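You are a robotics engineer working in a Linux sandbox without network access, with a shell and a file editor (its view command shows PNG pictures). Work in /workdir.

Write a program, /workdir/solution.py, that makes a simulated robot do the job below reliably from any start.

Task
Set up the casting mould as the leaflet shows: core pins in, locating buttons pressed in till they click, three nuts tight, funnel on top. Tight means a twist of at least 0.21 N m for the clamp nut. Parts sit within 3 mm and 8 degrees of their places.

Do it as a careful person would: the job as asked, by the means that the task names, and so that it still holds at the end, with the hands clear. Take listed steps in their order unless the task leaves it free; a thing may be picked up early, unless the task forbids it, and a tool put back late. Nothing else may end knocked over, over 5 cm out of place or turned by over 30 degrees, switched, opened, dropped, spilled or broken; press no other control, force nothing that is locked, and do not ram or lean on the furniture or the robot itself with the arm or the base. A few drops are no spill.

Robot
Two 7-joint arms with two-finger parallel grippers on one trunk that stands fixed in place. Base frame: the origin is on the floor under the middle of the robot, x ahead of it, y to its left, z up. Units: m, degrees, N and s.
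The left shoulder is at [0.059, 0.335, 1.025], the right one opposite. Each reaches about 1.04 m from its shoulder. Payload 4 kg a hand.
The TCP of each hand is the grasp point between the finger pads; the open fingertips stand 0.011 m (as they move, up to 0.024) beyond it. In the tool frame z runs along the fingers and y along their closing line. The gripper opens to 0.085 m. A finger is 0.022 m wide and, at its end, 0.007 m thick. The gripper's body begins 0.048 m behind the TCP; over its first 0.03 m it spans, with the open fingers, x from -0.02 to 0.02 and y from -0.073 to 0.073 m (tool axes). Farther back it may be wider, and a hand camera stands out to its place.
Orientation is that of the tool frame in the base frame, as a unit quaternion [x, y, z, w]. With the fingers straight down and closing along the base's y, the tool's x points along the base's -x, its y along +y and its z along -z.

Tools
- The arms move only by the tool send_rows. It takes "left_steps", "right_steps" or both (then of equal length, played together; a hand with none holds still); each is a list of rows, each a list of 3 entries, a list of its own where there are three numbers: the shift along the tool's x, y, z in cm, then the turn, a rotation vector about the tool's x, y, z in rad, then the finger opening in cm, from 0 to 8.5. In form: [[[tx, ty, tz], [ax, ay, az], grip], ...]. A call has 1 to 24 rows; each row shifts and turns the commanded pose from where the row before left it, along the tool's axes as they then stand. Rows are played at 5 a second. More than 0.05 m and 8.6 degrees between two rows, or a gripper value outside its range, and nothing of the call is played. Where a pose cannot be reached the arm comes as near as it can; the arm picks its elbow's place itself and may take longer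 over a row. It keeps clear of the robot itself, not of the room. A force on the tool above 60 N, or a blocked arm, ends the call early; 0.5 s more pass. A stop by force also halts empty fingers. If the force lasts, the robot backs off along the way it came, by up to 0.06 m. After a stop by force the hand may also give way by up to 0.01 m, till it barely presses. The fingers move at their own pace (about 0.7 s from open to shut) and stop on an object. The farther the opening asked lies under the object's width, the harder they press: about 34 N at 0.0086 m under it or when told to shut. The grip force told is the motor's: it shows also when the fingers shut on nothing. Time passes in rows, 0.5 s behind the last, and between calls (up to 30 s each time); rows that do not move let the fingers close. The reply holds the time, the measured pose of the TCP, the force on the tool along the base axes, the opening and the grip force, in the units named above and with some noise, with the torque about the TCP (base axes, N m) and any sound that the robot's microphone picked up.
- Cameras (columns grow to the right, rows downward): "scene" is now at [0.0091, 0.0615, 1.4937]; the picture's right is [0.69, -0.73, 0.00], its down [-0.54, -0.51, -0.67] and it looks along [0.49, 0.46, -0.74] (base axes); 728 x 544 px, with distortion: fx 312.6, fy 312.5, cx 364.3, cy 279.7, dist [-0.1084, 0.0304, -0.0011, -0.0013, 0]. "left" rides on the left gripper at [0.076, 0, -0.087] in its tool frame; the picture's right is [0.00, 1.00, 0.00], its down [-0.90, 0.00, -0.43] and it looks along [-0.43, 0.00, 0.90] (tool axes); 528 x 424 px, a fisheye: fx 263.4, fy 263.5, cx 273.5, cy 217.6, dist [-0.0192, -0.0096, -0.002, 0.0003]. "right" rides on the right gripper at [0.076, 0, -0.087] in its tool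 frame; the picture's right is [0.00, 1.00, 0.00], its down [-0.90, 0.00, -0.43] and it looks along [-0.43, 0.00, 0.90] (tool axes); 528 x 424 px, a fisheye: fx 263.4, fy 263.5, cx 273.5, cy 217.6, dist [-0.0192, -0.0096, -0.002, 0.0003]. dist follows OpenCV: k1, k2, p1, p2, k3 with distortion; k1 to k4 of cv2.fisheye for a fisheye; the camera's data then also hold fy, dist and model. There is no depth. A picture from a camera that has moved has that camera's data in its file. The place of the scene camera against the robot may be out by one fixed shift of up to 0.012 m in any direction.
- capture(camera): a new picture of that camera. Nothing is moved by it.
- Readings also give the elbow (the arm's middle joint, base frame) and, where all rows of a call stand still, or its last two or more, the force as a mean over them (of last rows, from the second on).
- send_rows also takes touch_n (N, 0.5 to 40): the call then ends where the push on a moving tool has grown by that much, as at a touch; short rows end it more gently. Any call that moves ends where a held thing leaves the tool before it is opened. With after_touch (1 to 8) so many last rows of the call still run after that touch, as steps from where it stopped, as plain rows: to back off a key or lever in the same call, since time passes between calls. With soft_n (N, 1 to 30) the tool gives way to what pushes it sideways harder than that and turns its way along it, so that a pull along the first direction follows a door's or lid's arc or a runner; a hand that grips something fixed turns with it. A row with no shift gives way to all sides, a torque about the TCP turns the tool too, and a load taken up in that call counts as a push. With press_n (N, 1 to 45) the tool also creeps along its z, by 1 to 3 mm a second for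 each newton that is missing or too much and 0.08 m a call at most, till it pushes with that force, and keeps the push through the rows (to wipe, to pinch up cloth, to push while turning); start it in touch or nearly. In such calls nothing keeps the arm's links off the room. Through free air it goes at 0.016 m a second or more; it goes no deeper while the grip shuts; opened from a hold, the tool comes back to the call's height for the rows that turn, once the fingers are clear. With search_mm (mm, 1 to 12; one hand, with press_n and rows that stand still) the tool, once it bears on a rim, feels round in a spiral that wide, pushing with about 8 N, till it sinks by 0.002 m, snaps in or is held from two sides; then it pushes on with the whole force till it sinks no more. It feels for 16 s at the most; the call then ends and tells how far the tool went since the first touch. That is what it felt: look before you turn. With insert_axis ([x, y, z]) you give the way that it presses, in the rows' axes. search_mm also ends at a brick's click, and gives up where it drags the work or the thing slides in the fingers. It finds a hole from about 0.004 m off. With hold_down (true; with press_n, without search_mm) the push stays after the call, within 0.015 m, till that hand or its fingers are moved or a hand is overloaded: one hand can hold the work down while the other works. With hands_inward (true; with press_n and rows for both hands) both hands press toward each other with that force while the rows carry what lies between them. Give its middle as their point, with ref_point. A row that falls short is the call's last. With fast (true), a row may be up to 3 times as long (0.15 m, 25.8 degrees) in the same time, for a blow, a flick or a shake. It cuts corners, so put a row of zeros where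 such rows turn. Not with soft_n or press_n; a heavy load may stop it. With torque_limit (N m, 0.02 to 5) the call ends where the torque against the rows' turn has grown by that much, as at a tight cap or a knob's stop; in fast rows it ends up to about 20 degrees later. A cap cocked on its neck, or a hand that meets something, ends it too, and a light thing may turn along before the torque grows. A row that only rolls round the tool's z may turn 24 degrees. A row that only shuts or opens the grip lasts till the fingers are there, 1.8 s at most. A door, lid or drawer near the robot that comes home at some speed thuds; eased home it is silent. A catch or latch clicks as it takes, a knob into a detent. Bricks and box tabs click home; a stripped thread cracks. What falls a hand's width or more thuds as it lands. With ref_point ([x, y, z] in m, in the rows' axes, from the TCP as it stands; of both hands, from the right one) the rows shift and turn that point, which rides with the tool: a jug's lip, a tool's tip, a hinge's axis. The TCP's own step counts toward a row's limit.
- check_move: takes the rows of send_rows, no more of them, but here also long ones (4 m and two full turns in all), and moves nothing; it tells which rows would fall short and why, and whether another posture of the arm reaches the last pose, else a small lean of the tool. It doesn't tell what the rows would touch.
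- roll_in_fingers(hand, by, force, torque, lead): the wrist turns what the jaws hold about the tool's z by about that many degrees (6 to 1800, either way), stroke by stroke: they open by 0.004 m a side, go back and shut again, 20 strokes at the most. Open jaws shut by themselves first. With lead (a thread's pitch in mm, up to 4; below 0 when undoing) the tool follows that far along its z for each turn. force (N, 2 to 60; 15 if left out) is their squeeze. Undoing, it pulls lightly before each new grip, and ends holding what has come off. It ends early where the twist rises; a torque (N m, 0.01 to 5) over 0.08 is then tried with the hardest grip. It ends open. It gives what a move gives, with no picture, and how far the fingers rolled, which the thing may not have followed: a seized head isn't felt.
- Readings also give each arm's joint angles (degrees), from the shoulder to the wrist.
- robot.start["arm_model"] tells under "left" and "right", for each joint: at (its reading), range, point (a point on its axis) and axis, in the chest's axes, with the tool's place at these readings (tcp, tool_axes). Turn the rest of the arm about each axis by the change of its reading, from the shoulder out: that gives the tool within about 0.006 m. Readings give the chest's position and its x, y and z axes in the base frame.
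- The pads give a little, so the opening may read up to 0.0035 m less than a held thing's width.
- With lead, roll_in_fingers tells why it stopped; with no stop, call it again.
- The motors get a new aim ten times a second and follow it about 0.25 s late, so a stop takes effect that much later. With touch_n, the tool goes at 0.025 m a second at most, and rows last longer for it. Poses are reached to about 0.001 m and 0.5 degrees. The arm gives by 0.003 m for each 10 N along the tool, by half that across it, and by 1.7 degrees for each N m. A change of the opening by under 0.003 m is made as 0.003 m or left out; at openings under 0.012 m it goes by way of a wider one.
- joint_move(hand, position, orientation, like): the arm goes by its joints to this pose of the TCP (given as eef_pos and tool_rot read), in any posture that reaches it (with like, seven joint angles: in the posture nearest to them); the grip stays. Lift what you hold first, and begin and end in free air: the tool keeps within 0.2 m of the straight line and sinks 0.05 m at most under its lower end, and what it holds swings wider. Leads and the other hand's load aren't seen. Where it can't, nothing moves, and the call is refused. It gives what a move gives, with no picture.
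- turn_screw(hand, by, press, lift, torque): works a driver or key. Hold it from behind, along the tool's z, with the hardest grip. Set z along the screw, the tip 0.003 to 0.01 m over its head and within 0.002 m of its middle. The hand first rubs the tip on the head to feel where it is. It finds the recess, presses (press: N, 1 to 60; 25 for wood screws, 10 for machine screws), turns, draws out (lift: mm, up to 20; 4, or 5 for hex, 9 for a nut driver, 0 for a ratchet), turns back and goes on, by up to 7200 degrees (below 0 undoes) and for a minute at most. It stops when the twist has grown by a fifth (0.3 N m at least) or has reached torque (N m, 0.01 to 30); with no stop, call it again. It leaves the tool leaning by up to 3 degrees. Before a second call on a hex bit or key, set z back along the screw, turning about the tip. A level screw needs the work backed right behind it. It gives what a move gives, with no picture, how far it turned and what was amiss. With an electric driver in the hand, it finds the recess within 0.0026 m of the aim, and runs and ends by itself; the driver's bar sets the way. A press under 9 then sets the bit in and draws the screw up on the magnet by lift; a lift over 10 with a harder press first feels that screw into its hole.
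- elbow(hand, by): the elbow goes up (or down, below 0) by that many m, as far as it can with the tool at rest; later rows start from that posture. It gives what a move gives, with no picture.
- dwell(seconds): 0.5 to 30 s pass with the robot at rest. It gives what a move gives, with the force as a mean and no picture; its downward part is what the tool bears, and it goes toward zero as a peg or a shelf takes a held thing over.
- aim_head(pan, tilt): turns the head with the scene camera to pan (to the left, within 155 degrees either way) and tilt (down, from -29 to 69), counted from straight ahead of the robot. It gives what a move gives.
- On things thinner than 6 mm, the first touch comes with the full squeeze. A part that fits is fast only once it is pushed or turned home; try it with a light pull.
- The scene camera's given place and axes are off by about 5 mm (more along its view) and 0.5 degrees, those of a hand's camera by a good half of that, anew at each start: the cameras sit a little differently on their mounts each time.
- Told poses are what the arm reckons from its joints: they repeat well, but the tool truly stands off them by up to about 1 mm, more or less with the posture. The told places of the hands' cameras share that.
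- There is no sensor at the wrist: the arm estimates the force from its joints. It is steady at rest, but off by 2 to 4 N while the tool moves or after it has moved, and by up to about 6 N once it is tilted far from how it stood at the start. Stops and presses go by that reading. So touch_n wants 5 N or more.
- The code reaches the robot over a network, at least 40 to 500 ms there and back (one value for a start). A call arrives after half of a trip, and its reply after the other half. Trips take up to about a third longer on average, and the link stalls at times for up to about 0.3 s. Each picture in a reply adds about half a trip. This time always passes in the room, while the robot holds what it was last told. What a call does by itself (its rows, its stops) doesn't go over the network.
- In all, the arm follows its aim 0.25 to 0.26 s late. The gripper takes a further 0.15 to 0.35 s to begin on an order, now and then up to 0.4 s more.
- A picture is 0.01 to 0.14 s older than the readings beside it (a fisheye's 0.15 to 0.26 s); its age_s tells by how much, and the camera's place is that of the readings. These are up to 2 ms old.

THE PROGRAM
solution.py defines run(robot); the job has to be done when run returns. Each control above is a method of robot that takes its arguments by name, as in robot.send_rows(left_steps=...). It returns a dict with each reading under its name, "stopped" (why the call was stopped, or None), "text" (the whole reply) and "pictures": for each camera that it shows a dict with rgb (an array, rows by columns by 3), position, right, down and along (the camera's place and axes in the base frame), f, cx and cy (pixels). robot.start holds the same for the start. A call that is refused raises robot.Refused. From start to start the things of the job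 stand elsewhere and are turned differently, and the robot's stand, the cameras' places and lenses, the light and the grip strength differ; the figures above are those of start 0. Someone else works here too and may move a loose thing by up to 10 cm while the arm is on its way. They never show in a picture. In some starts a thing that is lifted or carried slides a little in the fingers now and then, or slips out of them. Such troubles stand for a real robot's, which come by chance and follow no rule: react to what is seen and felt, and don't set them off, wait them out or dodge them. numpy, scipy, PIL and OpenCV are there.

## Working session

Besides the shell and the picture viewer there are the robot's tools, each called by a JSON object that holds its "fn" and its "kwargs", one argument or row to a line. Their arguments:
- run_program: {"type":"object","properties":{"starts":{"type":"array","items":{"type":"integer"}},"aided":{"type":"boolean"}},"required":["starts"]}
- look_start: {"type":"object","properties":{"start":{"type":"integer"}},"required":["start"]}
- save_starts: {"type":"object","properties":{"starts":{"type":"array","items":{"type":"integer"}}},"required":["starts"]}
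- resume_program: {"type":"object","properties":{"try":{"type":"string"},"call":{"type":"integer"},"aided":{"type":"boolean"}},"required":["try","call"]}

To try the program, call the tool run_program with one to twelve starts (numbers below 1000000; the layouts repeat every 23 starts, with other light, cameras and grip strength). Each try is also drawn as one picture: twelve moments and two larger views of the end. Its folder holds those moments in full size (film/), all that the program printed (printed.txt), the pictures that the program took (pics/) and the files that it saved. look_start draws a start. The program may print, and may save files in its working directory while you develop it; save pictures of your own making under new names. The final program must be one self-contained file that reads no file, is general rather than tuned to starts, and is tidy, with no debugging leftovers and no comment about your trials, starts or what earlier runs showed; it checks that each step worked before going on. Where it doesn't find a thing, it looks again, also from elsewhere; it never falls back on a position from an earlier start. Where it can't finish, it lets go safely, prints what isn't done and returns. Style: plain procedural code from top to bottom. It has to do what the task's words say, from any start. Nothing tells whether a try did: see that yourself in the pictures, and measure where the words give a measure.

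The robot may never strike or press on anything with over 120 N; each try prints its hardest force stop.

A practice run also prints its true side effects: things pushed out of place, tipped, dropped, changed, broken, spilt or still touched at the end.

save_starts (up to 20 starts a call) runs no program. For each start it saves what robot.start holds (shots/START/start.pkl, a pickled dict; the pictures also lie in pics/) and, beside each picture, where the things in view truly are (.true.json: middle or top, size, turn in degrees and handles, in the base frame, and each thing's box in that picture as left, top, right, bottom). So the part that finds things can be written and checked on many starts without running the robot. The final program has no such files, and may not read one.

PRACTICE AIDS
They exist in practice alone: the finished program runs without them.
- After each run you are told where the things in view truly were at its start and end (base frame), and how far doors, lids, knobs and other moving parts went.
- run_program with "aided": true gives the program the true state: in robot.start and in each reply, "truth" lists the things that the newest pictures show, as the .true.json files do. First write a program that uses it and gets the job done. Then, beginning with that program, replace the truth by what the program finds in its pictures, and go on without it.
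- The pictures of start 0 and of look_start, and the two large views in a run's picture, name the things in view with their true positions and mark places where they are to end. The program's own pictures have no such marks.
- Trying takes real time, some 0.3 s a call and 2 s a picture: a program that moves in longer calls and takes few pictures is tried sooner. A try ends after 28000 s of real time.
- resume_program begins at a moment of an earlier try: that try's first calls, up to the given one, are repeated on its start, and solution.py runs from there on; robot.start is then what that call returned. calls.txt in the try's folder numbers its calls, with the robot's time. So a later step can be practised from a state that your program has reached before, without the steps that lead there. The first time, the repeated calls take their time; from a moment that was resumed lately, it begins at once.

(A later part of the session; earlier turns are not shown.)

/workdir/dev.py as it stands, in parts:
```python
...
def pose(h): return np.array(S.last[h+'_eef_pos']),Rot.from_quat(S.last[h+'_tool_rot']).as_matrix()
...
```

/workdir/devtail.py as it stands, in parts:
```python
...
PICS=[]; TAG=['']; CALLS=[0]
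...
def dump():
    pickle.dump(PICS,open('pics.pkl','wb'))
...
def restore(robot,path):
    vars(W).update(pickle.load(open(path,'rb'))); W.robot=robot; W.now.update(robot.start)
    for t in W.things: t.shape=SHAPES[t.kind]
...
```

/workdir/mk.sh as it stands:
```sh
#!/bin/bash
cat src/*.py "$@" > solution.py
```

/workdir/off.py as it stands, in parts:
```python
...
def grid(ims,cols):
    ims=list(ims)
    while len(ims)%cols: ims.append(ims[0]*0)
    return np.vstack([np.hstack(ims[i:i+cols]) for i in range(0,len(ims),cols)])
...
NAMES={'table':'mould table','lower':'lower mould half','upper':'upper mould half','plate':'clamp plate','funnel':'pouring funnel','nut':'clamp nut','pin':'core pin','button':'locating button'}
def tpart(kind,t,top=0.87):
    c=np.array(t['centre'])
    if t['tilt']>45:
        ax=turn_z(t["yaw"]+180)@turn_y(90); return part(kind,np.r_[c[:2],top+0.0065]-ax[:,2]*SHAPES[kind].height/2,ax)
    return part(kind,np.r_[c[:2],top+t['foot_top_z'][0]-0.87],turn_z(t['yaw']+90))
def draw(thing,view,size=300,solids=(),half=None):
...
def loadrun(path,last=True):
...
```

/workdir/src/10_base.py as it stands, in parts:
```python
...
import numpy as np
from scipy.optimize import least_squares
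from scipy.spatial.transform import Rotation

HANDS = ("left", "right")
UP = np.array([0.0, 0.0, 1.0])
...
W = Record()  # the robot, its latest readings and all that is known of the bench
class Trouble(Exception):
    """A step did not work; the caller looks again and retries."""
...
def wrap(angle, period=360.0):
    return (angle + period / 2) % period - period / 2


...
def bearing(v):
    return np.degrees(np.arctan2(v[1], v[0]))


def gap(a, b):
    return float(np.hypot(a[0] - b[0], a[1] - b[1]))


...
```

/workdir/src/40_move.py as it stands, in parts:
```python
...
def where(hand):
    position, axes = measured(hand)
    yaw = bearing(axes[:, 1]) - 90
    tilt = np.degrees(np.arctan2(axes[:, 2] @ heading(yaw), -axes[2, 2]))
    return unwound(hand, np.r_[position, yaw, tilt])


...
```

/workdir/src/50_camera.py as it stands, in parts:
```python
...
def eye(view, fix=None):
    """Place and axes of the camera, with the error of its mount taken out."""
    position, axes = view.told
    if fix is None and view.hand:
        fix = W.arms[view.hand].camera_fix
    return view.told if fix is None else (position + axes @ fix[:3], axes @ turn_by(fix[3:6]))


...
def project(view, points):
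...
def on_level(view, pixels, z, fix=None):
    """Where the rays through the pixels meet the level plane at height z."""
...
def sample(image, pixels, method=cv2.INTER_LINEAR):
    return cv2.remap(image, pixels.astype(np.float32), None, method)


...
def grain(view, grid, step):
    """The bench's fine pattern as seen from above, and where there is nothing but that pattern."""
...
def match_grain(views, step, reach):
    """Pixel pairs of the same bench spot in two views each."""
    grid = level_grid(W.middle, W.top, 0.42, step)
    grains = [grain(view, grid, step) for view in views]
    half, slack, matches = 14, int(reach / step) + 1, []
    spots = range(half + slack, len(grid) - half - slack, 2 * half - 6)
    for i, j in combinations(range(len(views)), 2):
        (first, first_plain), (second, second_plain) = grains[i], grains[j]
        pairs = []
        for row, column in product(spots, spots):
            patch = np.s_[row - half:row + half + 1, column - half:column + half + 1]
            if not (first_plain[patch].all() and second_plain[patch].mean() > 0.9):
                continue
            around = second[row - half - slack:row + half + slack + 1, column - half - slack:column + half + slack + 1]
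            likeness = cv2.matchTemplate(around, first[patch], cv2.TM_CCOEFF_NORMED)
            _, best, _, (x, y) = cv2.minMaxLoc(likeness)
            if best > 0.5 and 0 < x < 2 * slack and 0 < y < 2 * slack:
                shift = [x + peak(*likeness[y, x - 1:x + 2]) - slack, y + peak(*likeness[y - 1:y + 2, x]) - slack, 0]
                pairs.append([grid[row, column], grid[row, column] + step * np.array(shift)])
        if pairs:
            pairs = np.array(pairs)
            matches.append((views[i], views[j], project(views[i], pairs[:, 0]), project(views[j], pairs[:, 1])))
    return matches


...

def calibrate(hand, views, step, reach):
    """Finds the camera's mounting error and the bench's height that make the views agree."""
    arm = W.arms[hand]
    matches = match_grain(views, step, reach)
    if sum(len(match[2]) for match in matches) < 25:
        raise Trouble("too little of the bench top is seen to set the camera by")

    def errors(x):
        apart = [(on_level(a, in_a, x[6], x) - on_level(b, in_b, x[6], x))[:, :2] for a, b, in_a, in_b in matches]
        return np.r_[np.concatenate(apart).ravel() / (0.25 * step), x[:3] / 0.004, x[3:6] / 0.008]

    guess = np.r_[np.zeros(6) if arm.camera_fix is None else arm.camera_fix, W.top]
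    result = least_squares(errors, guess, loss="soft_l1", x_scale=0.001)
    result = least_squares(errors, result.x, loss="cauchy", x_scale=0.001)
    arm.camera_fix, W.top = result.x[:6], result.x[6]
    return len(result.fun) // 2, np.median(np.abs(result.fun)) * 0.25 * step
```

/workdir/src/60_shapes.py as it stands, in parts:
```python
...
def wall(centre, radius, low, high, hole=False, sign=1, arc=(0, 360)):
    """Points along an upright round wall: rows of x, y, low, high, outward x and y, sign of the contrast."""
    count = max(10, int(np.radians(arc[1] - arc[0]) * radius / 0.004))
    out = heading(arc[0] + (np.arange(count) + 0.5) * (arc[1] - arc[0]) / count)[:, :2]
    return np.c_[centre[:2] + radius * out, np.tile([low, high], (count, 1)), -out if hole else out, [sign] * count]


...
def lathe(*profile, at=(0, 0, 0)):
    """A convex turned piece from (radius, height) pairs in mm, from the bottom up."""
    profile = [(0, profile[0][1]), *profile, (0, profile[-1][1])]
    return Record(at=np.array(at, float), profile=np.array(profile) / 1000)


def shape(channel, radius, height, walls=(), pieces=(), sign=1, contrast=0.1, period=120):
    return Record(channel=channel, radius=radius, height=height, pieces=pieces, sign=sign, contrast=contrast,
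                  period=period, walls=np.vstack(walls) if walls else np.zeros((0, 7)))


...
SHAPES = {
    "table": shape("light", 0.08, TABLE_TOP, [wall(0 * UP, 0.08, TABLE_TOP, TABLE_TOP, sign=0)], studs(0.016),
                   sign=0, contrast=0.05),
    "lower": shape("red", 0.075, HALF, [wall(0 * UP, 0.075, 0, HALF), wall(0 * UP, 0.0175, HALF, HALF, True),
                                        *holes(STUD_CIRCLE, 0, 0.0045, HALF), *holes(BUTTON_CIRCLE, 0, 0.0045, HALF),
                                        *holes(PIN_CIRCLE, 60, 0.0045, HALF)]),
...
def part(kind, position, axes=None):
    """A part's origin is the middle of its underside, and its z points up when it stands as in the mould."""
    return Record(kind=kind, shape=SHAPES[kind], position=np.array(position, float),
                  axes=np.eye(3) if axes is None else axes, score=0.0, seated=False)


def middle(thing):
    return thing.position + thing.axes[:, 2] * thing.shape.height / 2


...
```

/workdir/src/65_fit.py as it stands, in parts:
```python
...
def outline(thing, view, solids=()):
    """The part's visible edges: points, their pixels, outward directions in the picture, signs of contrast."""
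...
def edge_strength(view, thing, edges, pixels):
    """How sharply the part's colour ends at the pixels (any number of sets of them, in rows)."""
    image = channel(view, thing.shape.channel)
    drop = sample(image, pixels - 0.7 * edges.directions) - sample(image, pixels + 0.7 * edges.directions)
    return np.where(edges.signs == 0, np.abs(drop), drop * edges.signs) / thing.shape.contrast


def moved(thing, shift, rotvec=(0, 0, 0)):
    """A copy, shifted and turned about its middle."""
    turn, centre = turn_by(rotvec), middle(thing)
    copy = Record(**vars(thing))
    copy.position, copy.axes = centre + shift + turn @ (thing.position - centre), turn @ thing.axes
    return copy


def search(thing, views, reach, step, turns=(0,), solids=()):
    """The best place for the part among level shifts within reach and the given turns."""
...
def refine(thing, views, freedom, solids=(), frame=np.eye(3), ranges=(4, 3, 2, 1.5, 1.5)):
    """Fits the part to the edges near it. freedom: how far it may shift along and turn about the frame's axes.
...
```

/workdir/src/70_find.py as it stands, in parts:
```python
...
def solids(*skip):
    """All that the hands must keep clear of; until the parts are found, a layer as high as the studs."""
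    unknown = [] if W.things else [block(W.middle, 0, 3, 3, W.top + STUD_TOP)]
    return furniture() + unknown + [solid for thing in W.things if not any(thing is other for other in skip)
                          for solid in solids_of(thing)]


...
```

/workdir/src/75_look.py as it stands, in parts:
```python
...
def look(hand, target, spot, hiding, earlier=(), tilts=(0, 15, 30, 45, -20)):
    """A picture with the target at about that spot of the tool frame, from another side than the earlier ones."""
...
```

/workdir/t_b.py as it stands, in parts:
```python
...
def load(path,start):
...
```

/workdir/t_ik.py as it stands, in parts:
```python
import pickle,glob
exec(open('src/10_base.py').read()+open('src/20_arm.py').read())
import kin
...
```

```bash
cd /workdir && python3 - <<'E'
s=open('src/65_fit.py').read()
old=s[s.index('    drop = sample(image, pixels - 0.7'):s.index('def moved')]
new='''
    def drop(directions):
        return sample(image, pixels - 0.7 * directions) - sample(image, pixels + 0.7 * directions)

    across = drop(edges.directions)
    if (edges.signs == 0).any():
        across = np.where(edges.signs == 0, np.abs(across) - np.abs(drop(edges.directions[:, ::-1] * [1, -1])), across)
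    return across * np.where(edges.signs < 0, -1, 1) / thing.shape.contrast


'''
s=s.replace(old,new)
open('src/65_fit.py','w').write(s)
E
cat > t_k.py <<'E'
from t_j import *
for c in (0.012,0.025):
  SHAPES['button'].contrast=c
  for s,t,vs,top in D:
    T=tpart('button',t,top); out='%2d '%s
    def ref(f,views): return refine(f,views,[.003,.003,0.0005,0,0,10],ranges=(3,2,1.5,1.5))
    for sub in ([0],[1],[0,1]):
        views=[vs[i] for i in sub]; res=[]
        for turn in range(0,360,10):
            f=search(moved(T,0,np.radians(turn)*UP),views,0.006,0.0005); res.append((f.score,turn,f))
        best=max(res,key=lambda r:r[0]); opp=max([r for r in res if abs(wrap(r[1]-best[1]))>60],key=lambda r:r[0])
        f=ref(best[2],views); d=(middle(f)-middle(T))@T.axes*1000
        up=search(part('button',np.r_[t['centre'][:2],top]),views,0.006,0.0005)
        none=max((search(moved(T,[0.017,0.017,0],np.radians(turn)*UP),views,0.006,0.0005) for turn in range(0,360,30)),key=lambda f:f.score)
        out+='| %4.0f %.2f/%.2f/%.2f/%.2f  %.2f/%.2f/%.2f/%.2f'%(wrap(bearing(f.axes[:,2])-bearing(T.axes[:,2])),best[0],opp[0],up.score,none.score,f.score,ref(opp[2],views).score,ref(up,views).score,ref(none,views).score)
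    print(out)
E
time python3 t_k.py
```

```text
 0 |    1 0.65/0.41/0.34/0.21  0.64/0.39/0.45/0.19|    2 0.63/0.41/0.41/0.19  0.63/0.38/0.31/0.25|    1 0.58/0.36/0.31/0.17  0.57/0.30/0.20/0.10
 0 |   -0 0.47/0.29/0.32/0.18  0.48/0.28/0.37/0.23|    0 0.56/0.38/0.30/0.14  0.57/0.32/0.37/0.10|   -1 0.45/0.28/0.27/0.14  0.55/0.23/0.33/0.15
 0 |    0 0.52/0.40/0.41/0.16  0.59/0.38/0.46/0.16|   -2 0.48/0.40/0.33/0.18  0.50/0.25/0.31/0.10|   -2 0.42/0.36/0.39/0.11  0.42/0.25/0.41/0.07
 1 |   -2 0.40/0.32/0.31/0.17  0.52/0.48/0.33/0.22|    1 0.42/0.31/0.34/0.22  0.59/0.38/0.43/0.21|    0 0.47/0.24/0.27/0.13  0.47/0.31/0.27/0.23
 1 |   -0 0.47/0.37/0.31/0.20  0.49/0.38/0.50/0.30|    0 0.63/0.39/0.26/0.21  0.56/0.41/0.38/0.31|   -0 0.53/0.32/0.29/0.15  0.62/0.36/0.30/0.24
 1 |   -1 0.50/0.36/0.26/0.23  0.48/0.41/0.29/0.40|    0 0.40/0.31/0.31/0.22  0.53/0.35/0.36/0.31|   -1 0.39/0.26/0.30/0.20  0.43/0.35/0.30/0.35
 5 |   -2 0.54/0.42/0.45/0.22  0.46/0.37/0.39/0.25|    0 0.67/0.52/0.63/0.21  0.69/0.31/0.39/0.25|    1 0.63/0.45/0.52/0.23  0.46/0.38/0.41/0.16
 5 |    1 0.59/0.28/0.28/0.12  0.70/0.27/0.32/0.10|    0 0.51/0.31/0.32/0.16  0.60/0.30/0.29/0.17|    1 0.55/0.29/0.24/0.11  0.57/0.27/0.34/0.12
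 5 |    1 0.54/0.34/0.38/0.15  0.59/0.37/0.43/0.16|   -0 0.52/0.27/0.33/0.16  0.55/0.33/0.30/0.15|   -2 0.45/0.30/0.35/0.15  0.49/0.25/0.37/0.12
 9 |   -1 0.45/0.30/0.33/0.11  0.38/0.33/0.47/0.11|   -8 0.32/0.26/0.33/0.13  0.37/0.24/0.46/0.15|   -0 0.40/0.26/0.29/0.10  0.47/0.33/0.29/0.10
 9 |   -1 0.44/0.31/0.32/0.21  0.48/0.33/0.32/0.24|   -0 0.48/0.37/0.33/0.18  0.50/0.33/0.22/0.15|   -1 0.50/0.36/0.26/0.15  0.48/0.32/0.25/0.15
 9 |   -2 0.40/0.39/0.42/0.16  0.58/0.28/0.59/0.13|   -0 0.52/0.31/0.31/0.15  0.60/0.28/0.37/0.07|   -1 0.52/0.28/0.34/0.12  0.59/0.18/0.28/0.15
11 |    1 0.46/0.30/0.36/0.12  0.45/0.44/0.37/0.09|    1 0.51/0.31/0.23/0.18  0.55/0.29/0.25/0.13|   -1 0.42/0.31/0.23/0.13  0.39/0.34/0.30/0.10
11 |   -0 0.50/0.35/0.36/0.15  0.54/0.32/0.31/0.16|    1 0.51/0.30/0.32/0.13  0.60/0.36/0.26/0.16|   -0 0.43/0.26/0.33/0.12  0.39/0.27/0.23/0.10
11 |   84 0.38/0.30/0.36/0.14  0.41/0.34/0.48/0.12|   87 0.44/0.40/0.33/0.15  0.49/0.31/0.31/0.18|   83 0.41/0.28/0.32/0.12  0.40/0.36/0.28/0.10
14 |   -0 0.48/0.30/0.23/0.19  0.48/0.29/0.35/0.20|    0 0.58/0.34/0.37/0.22  0.62/0.21/0.30/0.20|   -1 0.55/0.27/0.31/0.16  0.56/0.28/0.25/0.17
14 |   -0 0.46/0.32/0.32/0.22  0.40/0.31/0.39/0.26|   -0 0.56/0.35/0.29/0.21  0.60/0.32/0.35/0.28|   -1 0.56/0.35/0.25/0.16  0.53/0.37/0.29/0.17
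15 |    0 0.51/0.31/0.36/0.15  0.64/0.41/0.38/0.11|    1 0.46/0.36/0.35/0.32  0.58/0.23/0.32/0.21|    1 0.51/0.28/0.31/0.22  0.49/0.28/0.29/0.20
15 |   -0 0.53/0.35/0.31/0.21  0.58/0.43/0.34/0.27|    0 0.46/0.31/0.22/0.19  0.48/0.35/0.34/0.27|   -0 0.53/0.30/0.26/0.20  0.55/0.36/0.26/0.22
 0 |    1 0.59/0.34/0.27/0.16  0.62/0.30/0.35/0.10|    1 0.59/0.36/0.33/0.16  0.60/0.38/0.32/0.16|    1 0.53/0.32/0.23/0.13  0.59/0.25/0.18/0.09
 0 |   -0 0.39/0.22/0.25/0.13  0.47/0.17/0.37/0.13|    0 0.48/0.29/0.20/0.11  0.45/0.25/0.20/0.03|   -1 0.38/0.21/0.19/0.09  0.42/0.18/0.18/0.07
 0 |    0 0.44/0.31/0.34/0.13  0.54/0.26/0.47/0.09|   -2 0.46/0.32/0.25/0.14  0.44/0.43/0.22/0.04|   -1 0.38/0.29/0.32/0.08  0.42/0.25/0.31/0.04
 1 |   -1 0.35/0.23/0.21/0.10  0.47/0.30/0.18/0.09|    1 0.34/0.24/0.26/0.14  0.38/0.27/0.26/0.14|   -0 0.38/0.18/0.20/0.08  0.42/0.16/0.26/0.09
 1 |    0 0.41/0.33/0.26/0.13  0.45/0.32/0.31/0.10|    0 0.61/0.35/0.21/0.14  0.60/0.37/0.31/0.16|    0 0.49/0.27/0.24/0.09  0.57/0.30/0.19/0.09
 1 |   -1 0.44/0.28/0.20/0.18  0.37/0.34/0.26/0.22|   -0 0.31/0.23/0.22/0.22  0.41/0.21/0.26/0.30|   -1 0.34/0.21/0.21/0.14  0.35/0.22/0.22/0.20
 5 |   -2 0.51/0.36/0.40/0.18  0.47/0.34/0.42/0.19|    1 0.64/0.44/0.59/0.17  0.67/0.33/0.48/0.18|   -1 0.58/0.39/0.45/0.18  0.58/0.35/0.32/0.10
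 5 |    1 0.52/0.22/0.23/0.09  0.54/0.21/0.26/0.06|   -0 0.41/0.23/0.23/0.09  0.53/0.22/0.13/0.07|    1 0.46/0.21/0.18/0.07  0.52/0.24/0.19/0.06
 5 |    1 0.49/0.27/0.29/0.10  0.46/0.30/0.29/0.08|   -0 0.42/0.23/0.24/0.09  0.51/0.25/0.25/0.05|   -0 0.35/0.21/0.28/0.08  0.42/0.17/0.23/0.05
 9 |    0 0.35/0.21/0.27/0.06  0.37/0.18/0.38/0.03|   -8 0.26/0.17/0.29/0.08  0.22/0.16/0.32/0.05|    0 0.30/0.19/0.23/0.05  0.33/0.17/0.27/0.04
 9 |   -0 0.37/0.24/0.25/0.16  0.38/0.28/0.22/0.14|   -1 0.45/0.33/0.24/0.13  0.46/0.21/0.24/0.05|   -1 0.44/0.29/0.19/0.11  0.40/0.25/0.25/0.04
 9 |   98 0.31/0.31/0.32/0.10  0.22/0.45/0.50/0.07|   -1 0.46/0.23/0.23/0.09  0.56/0.13/0.26/0.06|   -1 0.44/0.22/0.25/0.08  0.50/0.14/0.18/0.10
11 |    0 0.39/0.25/0.27/0.08  0.37/0.21/0.27/0.06|    1 0.46/0.26/0.20/0.15  0.61/0.22/0.26/0.12|   -1 0.38/0.24/0.18/0.10  0.40/0.25/0.08/0.08
11 |   -1 0.41/0.29/0.29/0.08  0.55/0.28/0.24/0.03|    0 0.44/0.24/0.25/0.09  0.46/0.24/0.19/0.07|   -0 0.34/0.20/0.23/0.08  0.32/0.18/0.25/0.04
11 |   82 0.33/0.26/0.28/0.10  0.35/0.27/0.22/0.11|   87 0.38/0.29/0.26/0.09  0.46/0.26/0.27/0.04|   83 0.35/0.23/0.25/0.07  0.34/0.29/0.22/0.03
14 |   -0 0.41/0.26/0.20/0.16  0.42/0.23/0.20/0.16|    1 0.52/0.26/0.26/0.18  0.60/0.20/0.19/0.09|   -1 0.48/0.20/0.21/0.12  0.51/0.22/0.15/0.10
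14 |   -0 0.41/0.25/0.23/0.16  0.57/0.33/0.29/0.16|   -0 0.50/0.27/0.23/0.17  0.50/0.30/0.23/0.17|   -1 0.47/0.28/0.20/0.12  0.49/0.24/0.24/0.09
15 |    0 0.46/0.27/0.25/0.10  0.53/0.27/0.29/0.09|    1 0.41/0.29/0.28/0.27  0.51/0.22/0.31/0.18|    1 0.46/0.22/0.27/0.17  0.42/0.18/0.20/0.14
15 |   -0 0.47/0.29/0.24/0.13  0.55/0.35/0.24/0.13|    0 0.42/0.25/0.17/0.12  0.45/0.29/0.30/0.12|   -0 0.47/0.25/0.22/0.13  0.50/0.28/0.19/0.12
real	0m39.430s
user	0m38.529s
sys	0m0.735s
```

```bash
cd /workdir && cat > t_l.py <<'E'
from off import *
for s in map(int,sys.argv[1:]):
    P,V=loadrun(f'runs/018_start{s}'); W.bench=None
    for h in HANDS: W.arms[h].camera_fix=None
    hands=list(dict.fromkeys(v.hand for v in V if v.tag=='over')); first=True
    for h in hands:
        o=[v for v in V if v.tag=='over' and v.hand==h]
        if first:
            discs=[d for d in map(red_disc,o) if d is not None]; W.middle=np.median(discs,axis=0); W.top=W.middle[2]; print(s,'discs',[round(d[2],3) for d in discs])
        first=False
        for step,reach in ((0.0015,0.018),(0.0012,0.004),(0.0012,0.004)):
            t=time.time(); r=calibrate(h,o,step,reach); print('  ',h,r[0],'%.2f'%(r[1]*1000),W.arms[h].camera_fix*1000,'%.4f'%W.top,'%.1fs'%(time.time()-t))
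    for h in hands[::-1]:
        o=[v for v in V if v.tag in('over','scan') and v.hand==h]
        t=time.time(); r=calibrate(h,o,0.0011,0.003); print('  all',h,r[0],'%.2f'%(r[1]*1000),W.arms[h].camera_fix*1000,'%.4f'%W.top,'%.1fs'%(time.time()-t))
E
python3 t_l.py 8 9 0
```

```text
8 discs [np.float64(0.875), np.float64(0.877), np.float64(0.874), np.float64(0.875)]
   left 178 0.22 [ 2.75 -0.16  5.94  0.81  2.85 -1.57] 0.8746 0.9s
   left 304 0.21 [ 2.67  0.06  5.83  0.93  2.84 -1.31] 0.8749 0.9s
   left 303 0.21 [ 2.66  0.06  5.79  0.9   2.84 -1.28] 0.8749 1.0s
   right 234 0.47 [ 4.64  2.96 -1.7  -2.32 -5.36 -2.03] 0.8826 0.9s
   right 361 0.39 [ 4.56  2.78 -1.96 -2.7  -5.49 -1.71] 0.8822 1.1s
   right 352 0.40 [ 4.58  2.8  -2.12 -2.82 -5.52 -1.7 ] 0.8822 1.2s
  all right 424 0.37 [ 4.52  3.07 -2.31 -2.85 -5.48 -1.69] 0.8831 2.5s
  all left 489 0.25 [ 2.19  0.23  5.31  1.03  3.68 -1.11] 0.8742 2.9s
9 discs [np.float64(0.871), np.float64(0.873), np.float64(0.871), np.float64(0.872)]
   left 197 0.21 [ 1.9  -1.65  1.21 -4.2   1.12  4.16] 0.8638 0.7s
   left 365 0.19 [ 1.73 -1.51  1.03 -4.34  1.46  4.14] 0.8642 0.9s
   left 363 0.19 [ 1.71 -1.5   1.   -4.36  1.51  4.12] 0.8642 1.0s
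   right 230 0.34 [ 0.1  -1.82  0.66 -1.14 -3.09 -1.12] 0.8693 0.8s
   right 376 0.28 [ 0.08 -1.61  0.73 -0.7  -2.86 -1.5 ] 0.8694 1.0s
   right 376 0.27 [ 0.11 -1.71  0.83 -0.6  -2.91 -1.48] 0.8690 1.0s
  all right 1841 0.40 [-0.87 -1.62  1.37 -0.36 -0.37 -2.98] 0.8704 4.3s
  all left 1502 0.24 [ 1.3   0.4   0.58 -3.9   2.74  3.27] 0.8699 3.0s
0 discs [np.float64(0.875), np.float64(0.876)]
   left 184 0.08 [ 2.03 -3.13  1.42 -1.58  1.91  0.36] 0.8664 0.9s
   left 343 0.08 [ 2.01 -3.03  1.47 -1.41  1.92  0.41] 0.8666 0.9s
   left 344 0.08 [ 2.01 -3.03  1.47 -1.4   1.92  0.42] 0.8666 0.8s
  all left 2049 0.17 [ 1.34 -1.47  1.12 -0.13  3.21  0.38] 0.8692 4.2s
```

```bash
cd /workdir && python3 - <<'E'
s=open('src/50_camera.py').read()
i=s.index('def calibrate')
s=s[:i]+'''def calibrate(views, step, reach):
    """Finds the bench's height and the cameras' mounting errors that make the views agree on the grain.

    The unknowns are the height, six for each camera's mount, and six for the small error of each view's pose.
    """
    rows, misses = [], []
    for pair in match_grain(views, step, reach):
        row, miss = np.zeros((pair[0][1].size, 13 + 6 * len(views))), 0
        for sign, (k, pixels) in zip((1, -1), pair):
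            view, fix = views[k], W.arms[views[k].hand].camera_fix
            spots = [on_level(view, pixels, W.top + d[0], fix + d[1:])[:, :2].ravel() for d in 1e-5 * np.eye(8, 7)]
            slopes = sign * (np.array(spots[:7]) - spots[7]).T / 1e-5
            row[:, 0] += slopes[:, 0]
            for first in (1 + 6 * HANDS.index(view.hand), 13 + 6 * k):
                row[:, first:first + 6] += slopes[:, 1:]
            miss -= sign * spots[7]
        rows.append(row)
        misses.append(miss)
    if sum(map(len, misses)) < 50:
        raise Trouble("too little of the bench top is seen to set the cameras by")
    rows, misses = np.vstack(rows), np.concatenate(misses)
    spread = np.r_[0.005, np.tile(np.repeat([0.002, 0.004], 3), 2), np.tile(np.repeat([0.0004, 0.0008], 3), len(views))]
    so_far = np.r_[0, W.arms["left"].camera_fix, W.arms["right"].camera_fix, np.zeros(6 * len(views))]
    change = np.zeros(len(spread))
    for scale in np.geomspace(reach, 0.25 * step, 8):
        trust = 1 / (scale ** 2 + (misses - rows @ change) ** 2)
        change = np.linalg.solve(rows.T @ (rows * trust[:, None]) + np.diag(spread ** -2),
                                 rows.T @ (trust * misses) - so_far * spread ** -2)
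    W.top += change[0]
    W.arms["left"].camera_fix += change[1:7]
    W.arms["right"].camera_fix += change[7:13]
    return len(misses) // 2, np.median(np.abs(misses - rows @ change))
'''
s=s.replace("matches.append((views[i], views[j], project(views[i], pairs[:, 0]), project(views[j], pairs[:, 1])))","matches.append([(i, project(views[i], pairs[:, 0])), (j, project(views[j], pairs[:, 1]))])")
s=s.replace('"""Pixel pairs of the same bench spot in two views each."""','"""For pairs of views, each view\'s number with the pixels at which it shows the same bench spots as the other."""')
open('src/50_camera.py','w').write(s)
s=open('src/20_arm.py').read()
s=s.replace("camera_fix=None","camera_fix=np.zeros(6)")
open('src/20_arm.py','w').write(s)
s=open('src/10_base.py').read()
s=s.replace("from scipy.optimize import least_squares\n","")
open('src/10_base.py','w').write(s)
E
cat > t_l.py <<'E'
from off import *
for s in map(int,sys.argv[1:]):
    P,V=loadrun(f'runs/018_start{s}'); W.bench=None
    for h in HANDS: W.arms[h].camera_fix=np.zeros(6)
    o=[v for v in V if v.tag=='over']
    discs=[d for d in map(red_disc,o) if d is not None]; W.middle=np.median(discs,axis=0); W.top=W.middle[2]; print(s,'discs',[round(float(d[2]),3) for d in discs])
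    a=[v for v in V if v.tag in('over','scan')]
    for vs,step,reach in ((o,0.0015,0.018),(a,0.0014,0.008),(a,0.0011,0.003)):
        t=time.time(); r=calibrate(vs,step,reach); print('  ',r[0],'%.2f'%(r[1]*1000),W.arms['left'].camera_fix*1000,W.arms['right'].camera_fix*1000,'%.4f'%W.top,'%.1fs'%(time.time()-t))
    pickle.dump((W.top,{h:W.arms[h].camera_fix for h in HANDS}),open(f'runs/018_start{s}/cal.pkl','wb'))
E
python3 t_l.py 8 9 0 1 5 11 14 15
```

```text
8 discs [0.875, 0.877, 0.874, 0.875, 0.867, 0.869, 0.868, 0.869]
   907 0.15 [ 2.55  0.24  4.84  2.32  3.68 -1.51] [ 4.38  0.15 -2.77 -3.39 -5.77  2.86] 0.8702 1.9s
   2066 0.14 [ 2.4   0.89  4.39  3.06  5.36 -2.53] [ 4.16  0.71 -3.05 -3.53 -3.99  2.36] 0.8716 4.4s
   2555 0.13 [ 2.45  1.24  4.19  3.5   5.22 -1.96] [ 4.    0.84 -2.98 -3.41 -4.21  3.13] 0.8715 6.7s
9 discs [0.871, 0.873, 0.871, 0.872, 0.874, 0.874, 0.874, 0.875]
   880 0.21 [ 1.45  1.12 -0.   -3.93  2.13  4.98] [-0.2  -1.16  0.61 -0.76 -0.79 -1.43] 0.8716 1.6s
   3870 0.16 [ 1.41  0.99 -0.07 -3.75  2.88  4.74] [-0.63 -1.39  1.06  0.21 -0.27 -1.72] 0.8707 5.2s
   7656 0.17 [ 1.38  1.21 -0.18 -3.53  2.71  5.07] [-0.67 -1.43  1.06  0.15 -0.3  -1.2 ] 0.8710 10.1s
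0 discs [0.875, 0.876]
   181 0.07 [ 1.9  -0.41  0.76 -1.75  1.79  1.39] [0. 0. 0. 0. 0. 0.] 0.8754 0.6s
   990 0.07 [ 1.76 -0.96 -0.09 -0.5   2.94 -0.16] [0. 0. 0. 0. 0. 0.] 0.8705 2.0s
   2083 0.07 [ 1.7  -0.99 -0.15 -0.5   3.17 -0.24] [0. 0. 0. 0. 0. 0.] 0.8705 3.4s
1 discs [0.875, 0.871, 0.871, 0.874]
   153 0.16 [0. 0. 0. 0. 0. 0.] [-0.68 -1.99 -3.63 -1.34  1.23  3.79] 0.8772 0.6s
   848 0.18 [0. 0. 0. 0. 0. 0.] [-0.96 -3.28 -4.78 -1.23  1.96  3.52] 0.8700 2.5s
   1907 0.19 [0. 0. 0. 0. 0. 0.] [-0.98 -3.42 -4.65 -0.97  2.44  3.36] 0.8697 3.9s
5 discs [0.875, 0.874, 0.873, 0.874, 0.873, 0.871, 0.869, 0.871]
   737 0.16 [-1.63 -3.04 -0.85  0.43 -3.35  2.25] [ 1.88 -2.36 -4.31  0.25 -2.6  -0.49] 0.8706 1.6s
   3429 0.14 [-1.96 -2.89 -1.11  0.79 -1.74  0.03] [ 1.62 -2.57 -4.35  0.   -0.96 -2.65] 0.8702 5.4s
   6685 0.15 [-2.07 -2.74 -1.27  0.82 -1.46 -0.04] [ 1.64 -2.49 -4.4  -0.04 -0.96 -2.73] 0.8704 8.4s
11 discs [0.868, 0.869, 0.871, 0.872, 0.874, 0.876, 0.874, 0.874]
   930 0.19 [ 1.97 -0.07 -1.61 -0.34  4.66  4.32] [-0.54 -2.05  2.08 -2.1  -3.12  3.72] 0.8701 2.0s
   4323 0.15 [ 1.29 -0.47 -1.16 -1.92  6.95  3.  ] [-0.92 -2.17  2.49 -3.06 -1.45  2.21] 0.8703 6.1s
   8502 0.15 [ 1.22 -0.24 -1.2  -1.83  7.47  2.95] [-0.9  -2.03  2.6  -3.18 -1.25  2.02] 0.8706 9.4s
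14 discs [0.872, 0.874, 0.871, 0.873, 0.874, 0.876, 0.873, 0.873]
   785 0.20 [3.05 3.39 2.58 2.12 3.12 6.69] [-2.21  0.01  1.81  0.69 -3.17  5.89] 0.8702 1.7s
   3426 0.15 [2.59 3.82 2.52 3.28 4.22 6.85] [-2.51 -0.11  2.31  0.7  -2.14  6.24] 0.8703 5.0s
   6545 0.16 [2.57 4.09 2.22 3.79 4.09 7.03] [-2.57 -0.02  2.27  0.92 -2.15  6.43] 0.8705 7.9s
15 discs [0.872, 0.872, 0.869, 0.872, 0.873, 0.877, 0.872, 0.872]
   898 0.20 [ 1.69  1.4  -0.87  0.06 -0.59 -1.94] [ 2.96  0.41  2.94 -3.88  0.15  0.28] 0.8713 2.3s
   2957 0.19 [ 1.95  1.41 -0.86 -0.1  -0.89 -0.81] [ 2.72  0.35  2.52 -3.55 -0.9   1.21] 0.8705 4.7s
   5619 0.20 [ 1.85  1.45 -0.82 -0.18 -0.93 -0.65] [ 2.67  0.43  2.47 -3.44 -0.88  1.38] 0.8707 8.2s
```

```bash
cd /workdir && cat > t_m.py <<'E'
from off import *
ims=[]
def add(run,kind,idx,half):
    P,V=loadrun(run)
    vs=[v for v in V if kind in v.tag or kind=='pin']
    for i in idx:
        v=vs[i]; T=[t for t in v.c['truth'] if t['name']==NAMES[kind]]; t=min(T,key=lambda t:gap(t['centre'],v.c['tool'][0]+0.03*v.c['tool'][1][:,2]))
        B=tpart(kind,t); B=refine(B,[v],[.002,.002,0,0,0,0]); print(kind,i,t['centre'],t['tilt'],middle(B)*1000,B.score,v.tag)
        im=draw(B,v,330,half=half); ims.append(im)
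add('runs/024_start22','funnel',[0,1,2,6],95)
add('runs/021_start22','nut',[0,1,2,3],45)
add('runs/016_start22','pin',[0,1,2,3],32)
cv2.imwrite('v/a.png',grid(ims,4))
E
python3 t_m.py
```

```text
funnel 0 [0.653, 0.341, 0.893] 0 [652.56 341.56 893.  ] 0.4788508651130549 funnel
funnel 1 [0.653, 0.341, 0.893] 0 [652.74 341.13 893.  ] 0.3014777176861763 funnel
funnel 2 [0.653, 0.341, 0.913] 0 [653.23 340.47 913.  ] 0.3873630778524886 funnel
funnel 6 [0.536, 0.39, 0.933] 0 [536.19 389.5  933.  ] 0.6077050604566133 funnel
nut 0 [0.73, 0.304, 0.877] 0 [729.76 303.97 877.  ] 0.5 nut
nut 1 [0.73, 0.304, 0.877] 0 [729.07 303.79 877.  ] 0.4329184743445898 nut
nut 2 [0.729, 0.304, 0.898] 1 [728.23 303.99 898.  ] 0.4054913134456805 nut
nut 3 [0.6, 0.389, 0.96] 2 [598.91 388.39 960.  ] 0.45454545454545453 nut
pin 0 [0.516, 0.279, 0.882] 0 [515.19 278.87 882.  ] 0.40350877192982454 mould
pin 1 [0.343, 0.421, 0.882] 0 [341.89 421.02 882.  ] 0.46551724137931033 pin
pin 2 [0.343, 0.421, 0.882] 0 [341.75 420.45 882.  ] 0.5263157894736842 pin
pin 3 [0.342, 0.42, 0.902] 0 [340.76 419.33 902.  ] 0.5833333333333334 pin
```

View /workdir/v/a.png

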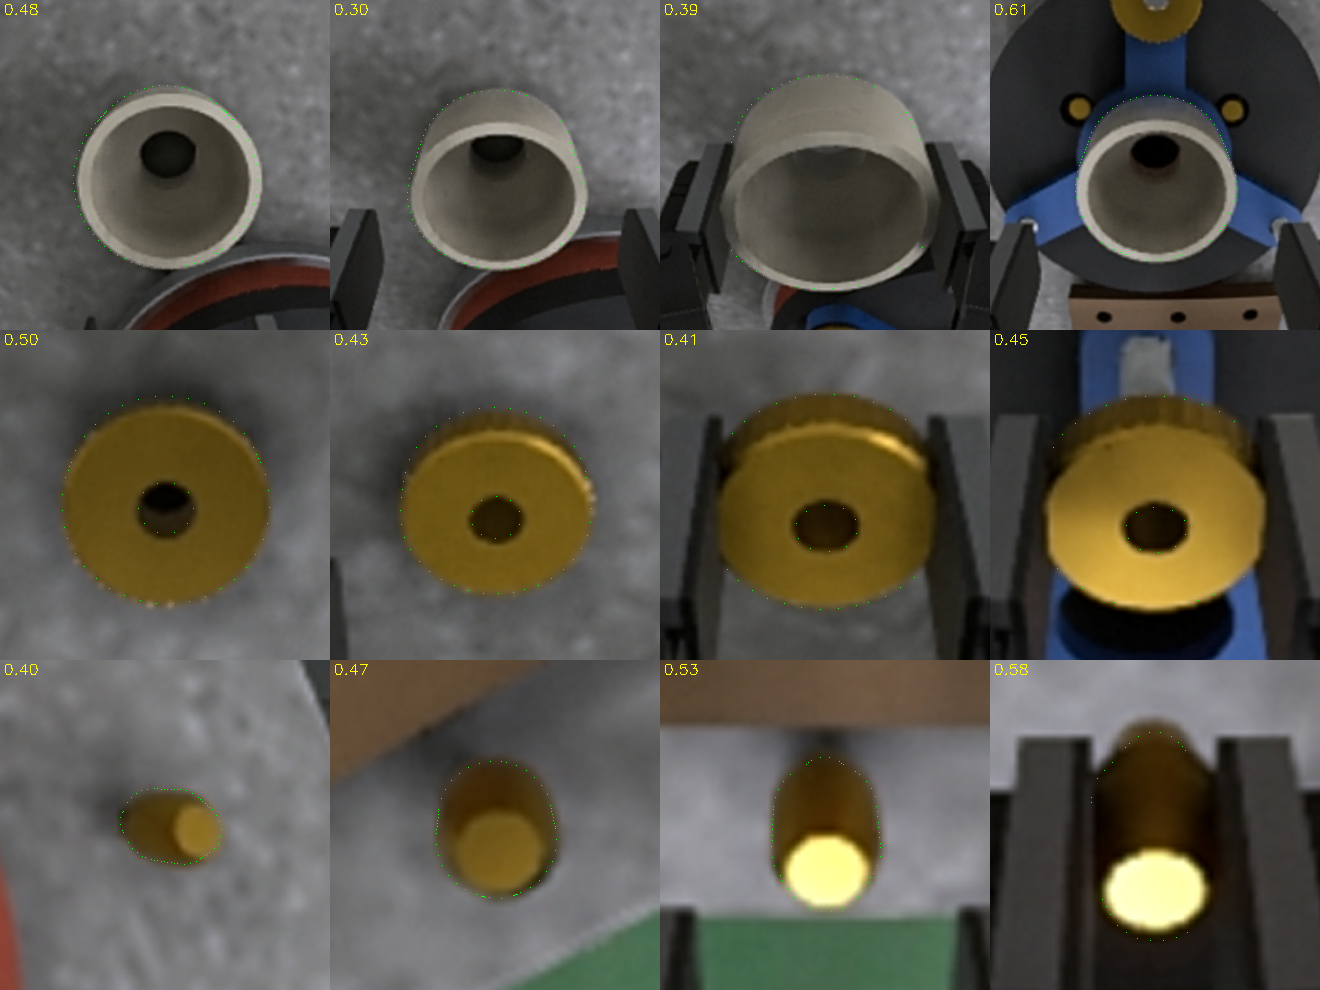

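```bash
cd /workdir && cat > e15.py <<'E'
def run(robot):
    restore(robot,'/workdir/runs/012_start22/state_a.pkl')
    W.arms['right'].camera_fix=np.zeros(6)
    try:
        h='left'
        for kind,n in (('pin',3),('funnel',1),('nut',2)):
            for t in [t for t in W.things if t.kind==kind][:n]:
                V=[]; TAG[0]=kind
                for k in range(2):
                    try: V.append(look(h,middle(t),np.array([0.0,0,0.04+2*t.shape.radius*(kind=='funnel')]),solids(t),V,(30,20))); PICS[-1]['target']=middle(t)
                    except Trouble as e: print(kind,e)
    finally: dump()
E
./mk.sh devtail.py e15.py
```

```text
(no output)
```

{"fn": "resume_program", "kwargs": {
  "try": "012_start22",
  "call": 16,
  "aided": true
}}

```text
start 22: the program ran to its end; ended at 104 s after 38 calls; force stops 0; side effects: none; picture: runs/025_start22/film.png
truly, at the start (base frame, m): mould table middle [0.535, 0.39, 0.907], turned -90.0 degrees; lower mould half middle [0.435, 0.56, 0.878], turned -70.0 degrees; core pin middle [0.343, 0.421, 0.882], turned -126.0 degrees; core pin middle [0.516, 0.279, 0.882], turned 46.0 degrees; core pin middle [0.388, 0.25, 0.882], turned 68.0 degrees; upper mould half middle [0.613, 0.57, 0.878], turned -105.0 degrees; clamp plate middle [0.433, 0.73, 0.874], turned -87.0 degrees; pouring funnel middle [0.653, 0.341, 0.893], turned -84.0 degrees; locating button middle [0.346, 0.723, 0.877], turned -92.0 degrees; locating button middle [0.428, 0.288, 0.877], turned -37.0 degrees; locating button middle [0.619, 0.255, 0.877], turned 167.0 degrees; clamp nut middle [0.73, 0.304, 0.877], turned 48.0 degrees; clamp nut middle [0.818, 0.334, 0.877], turned -10.0 degrees; clamp nut middle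 [0.801, 0.248, 0.877], turned -68.0 degrees; fan setting middle [0.581, -0.1, 0.807], turned -90.0 degrees
truly, at the end (base frame, m): mould table middle [0.535, 0.39, 0.907], turned -90.0 degrees; lower mould half middle [0.435, 0.56, 0.878], turned -70.0 degrees; core pin middle [0.343, 0.421, 0.882], turned -126.0 degrees; core pin middle [0.516, 0.279, 0.882], turned 46.0 degrees; core pin middle [0.388, 0.25, 0.882], turned 68.0 degrees; upper mould half middle [0.613, 0.57, 0.878], turned -105.0 degrees; clamp plate middle [0.433, 0.73, 0.874], turned -87.0 degrees; pouring funnel middle [0.653, 0.341, 0.893], turned -84.0 degrees; locating button middle [0.346, 0.723, 0.877], turned -92.0 degrees; locating button middle [0.428, 0.288, 0.877], turned -37.0 degrees; locating button middle [0.619, 0.255, 0.877], turned 167.0 degrees; clamp nut middle [0.73, 0.304, 0.877], turned 48.0 degrees; clamp nut middle [0.818, 0.334, 0.877], turned -10.0 degrees; clamp nut middle [0.801, 0.248, 0.877], turned -68.0 degrees; leaflet middle [0.801, 0.6, 1.003], turned -90.0 degrees; top drawer middle [0.543, 0.53, 0.738], slid to 0.0 (shut 0.0, open 0.445)
truly, parts that move: top drawer slides from 0 (shut) to 445 (open) mm: 0 at the start, 0 to 0 on the way, 0 at the end; second drawer slides from 0 (shut) to 445 (open) mm: 0 at the start, 0 to 0 on the way, 0 at the end
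```

```bash
cd /workdir && cat > t_m.py <<'E'
from off import *
ims=[]
SHAPES['pin']=shape("yellow", 0.0065, 0.024, period=0,pieces=[lathe((2.4, 0), (4.3, 2), (4.3, 9)), lathe((6.5, 9), (6.5, 17), (5, 24))])
SHAPES['funnel']=shape("sharp", 0.027, 0.046, [wall(0*UP,0.0235,0.046,0.046,sign=0)],pieces=[lathe((15, 0), (17, 3),(17,14)), lathe((22, 14), (27, 22), (27, 46))],sign=0,contrast=0.03, period=0)
P,V=loadrun('runs/025_start22')
for v in V:
    kind=v.tag; T=[t for t in v.c['truth'] if t['name']==NAMES[kind]]; t=min(T,key=lambda t:gap(t['centre'],v.c['target']))
    B=tpart(kind,t); B=refine(B,[v],[.002,.002,0,0,0,0]); print(kind,t['centre'],t['tilt'],middle(B)*1000,B.score,v.c['pose'][3:])
    ims.append(draw(B,v,330))
cv2.imwrite('v/a.png',grid(ims,4))
E
python3 t_m.py
```

```text
pin [0.343, 0.421, 0.882] 0 [342.72 421.21 882.  ] 0.1746031746031746 [75.03 19.9 ]
pin [0.343, 0.421, 0.882] 0 [342.5  421.35 882.  ] 0.31746031746031744 [120.17  19.77]
pin [0.516, 0.279, 0.882] 0 [515.6  279.34 882.  ] 0.3492063492063492 [120.17  19.77]
pin [0.516, 0.279, 0.882] 0 [515.2  279.17 882.  ] 0.3548387096774194 [164.95  19.75]
pin [0.388, 0.25, 0.882] 0 [387.13 249.94 882.  ] 0.3870967741935484 [164.95  19.75]
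pin [0.388, 0.25, 0.882] 0 [387.15 250.38 882.  ] 0.2698412698412698 [119.99  19.89]
funnel [0.653, 0.341, 0.893] 0 [651.68 341.43 893.  ] 0.5570740026629185 [105.26  19.72]
funnel [0.653, 0.341, 0.893] 0 [652.22 342.11 893.  ] 0.5637236157609847 [45.19 20.28]
nut [0.73, 0.304, 0.877] 0 [728.99 305.91 877.  ] 0.41935483870967744 [75.04 30.03]
nut [0.73, 0.304, 0.877] 0 [729.3  305.36 877.  ] 0.5 [344.98  20.08]
nut [0.818, 0.334, 0.877] 0 [818.1  334.46 877.  ] 0.52 [44.99 20.14]
nut [0.818, 0.334, 0.877] 0 [818.49 335.43 877.  ] 0.41806420582316733 [59.88 29.88]
```

View /workdir/v/a.png

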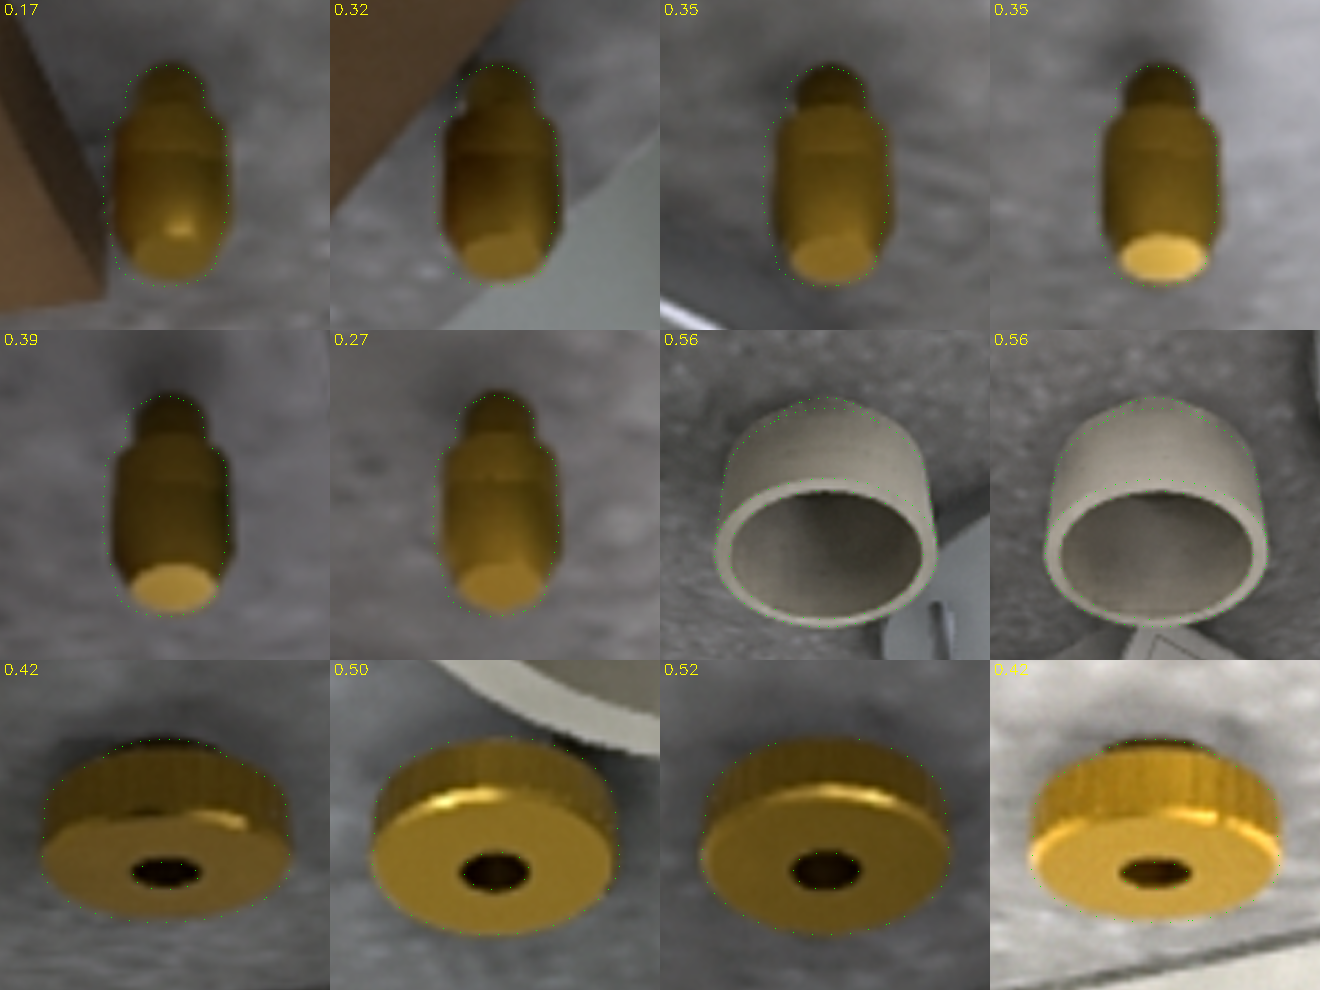

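```bash
cd /workdir && cat > t_n.py <<'E'
from off import *
D={'pin':[],'nut':[]}
for run in ['025_start22','016_start22','021_start22','018_start5','018_start9','018_start11','018_start0']:
    P,V=loadrun('runs/'+run)
    if run[:3]=='018':
        W.top,f=pickle.load(open(f'runs/{run}/cal.pkl','rb'))
        for h in f: W.arms[h].camera_fix=f[h]
    for v in V:
        v.told=eye(v); v.hand=None
        for kind in D:
            for t in v.c['truth']:
                if t['name']==NAMES[kind] and t['foot_top_z'][0]<0.8705 and np.linalg.norm(v.told[0]-t['centre'])<0.17:
                    B=tpart(kind,t,W.top); e=outline(B,v)
                    if e.share>0.95 and np.abs(e.pixels-[264,212]).max()<170: D[kind].append((B.position,v,run))
print({k:len(v) for k,v in D.items()})
def mk(kind,x,ch):
    sg=int(ch!='sharp'); c={'sharp':0.04,'yellow':0.1}[ch]
    if kind=='pin': SHAPES[kind]=shape(ch,0.0065,0.024,sign=sg,contrast=c,period=0,pieces=[lathe((x[0],0),(x[1],2),(x[1],x[2])),lathe((x[1],x[2]),(x[3],x[4]),(x[3],x[5]),(x[6],x[7]))])
    else: SHAPES[kind]=shape(ch,0.015,0.014,[wall(0*UP,x[0]/1000,0.014,0.014,True,sg)],[lathe((x[1],0),(x[1],x[2])),lathe((x[3]-0.6,x[2]),(x[3],x[2]+0.6),(x[3],13.4),(x[3]-0.6,14))],sign=sg,contrast=c,period=0)
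def total(kind,x,ch,verbose=False):
    mk(kind,x,ch); r=[]; errs=[]; sc=[]
    for pos,v,run in D[kind][:30]:
        B=refine(part(kind,pos),[v],[.002,.002,0,0,0,0],ranges=(4,3,2,1.5)); o=outline(B,v)
        r.append(np.tanh(edge_strength(v,B,o,o.pixels[None])/2).mean()); errs.append(B.position-pos); sc.append(B.score)
    if verbose: print('   score',np.percentile(sc,[0,10,50,100]),'err',np.std(errs,0)*1000,np.abs(errs).max()*1000)
    return np.mean(r)
for kind,x0 in (('pin',[2.6,4,7.5,6.3,10,20,4.6,24]),('nut',[3.9,9,5,15])):
  for ch in ('yellow','sharp'):
    x=np.array(x0,float); best=total(kind,x,ch,True)
    for step in (0.4,0.2):
        for i in range(len(x)):
            for d in (step,-step):
                while 1:
                    y=x.copy(); y[i]+=d*(2.5 if kind=='pin' and i in(2,4,5) else 1); v=total(kind,y,ch)
                    if v<=best: break
                    x,best=y,v
    print(kind,ch,x,best); total(kind,x,ch,True)
E
time python3 t_n.py
```

```text
{'pin': 42, 'nut': 15}
   score [0.23 0.31 0.37 0.51] err [0.62 0.52 0.  ] 1.9030161177368
pin yellow [ 2.4  3.6  9.   5.9  9.  18.5  4.2 23.8] 0.7716376596329138
   score [0.37 0.41 0.68 0.82] err [0.81 0.53 0.  ] 2.8206032000203107
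   score [0.39 0.49 0.64 0.79] err [0.66 0.42 0.  ] 1.2550953222210115
pin sharp [ 2.6  4.   8.   6.3  9.  18.5  4.6 23.6] 0.6213527980556385
   score [0.34 0.49 0.66 0.85] err [0.73 0.4  0.  ] 1.6269961097908903
   score [0.27 0.37 0.43 0.76] err [0.61 0.61 0.  ] 1.8872831029134174
nut yellow [ 3.3  7.6  5.8 14.8] 0.7278500386831763
   score [0.38 0.44 0.59 0.69] err [0.51 0.58 0.  ] 1.5463180102021634
   score [0.32 0.34 0.44 0.58] err [0.55 0.64 0.  ] 1.4319102224183422
nut sharp [ 4.1  8.   5.4 14.8] 0.4922277207522447
   score [0.32 0.4  0.52 0.61] err [0.5  0.64 0.  ] 1.9121533707778804<string>:604: RuntimeWarning: divide by zero encountered in scalar divide

real	0m48.340s
user	0m43.524s
sys	0m0.783s
```

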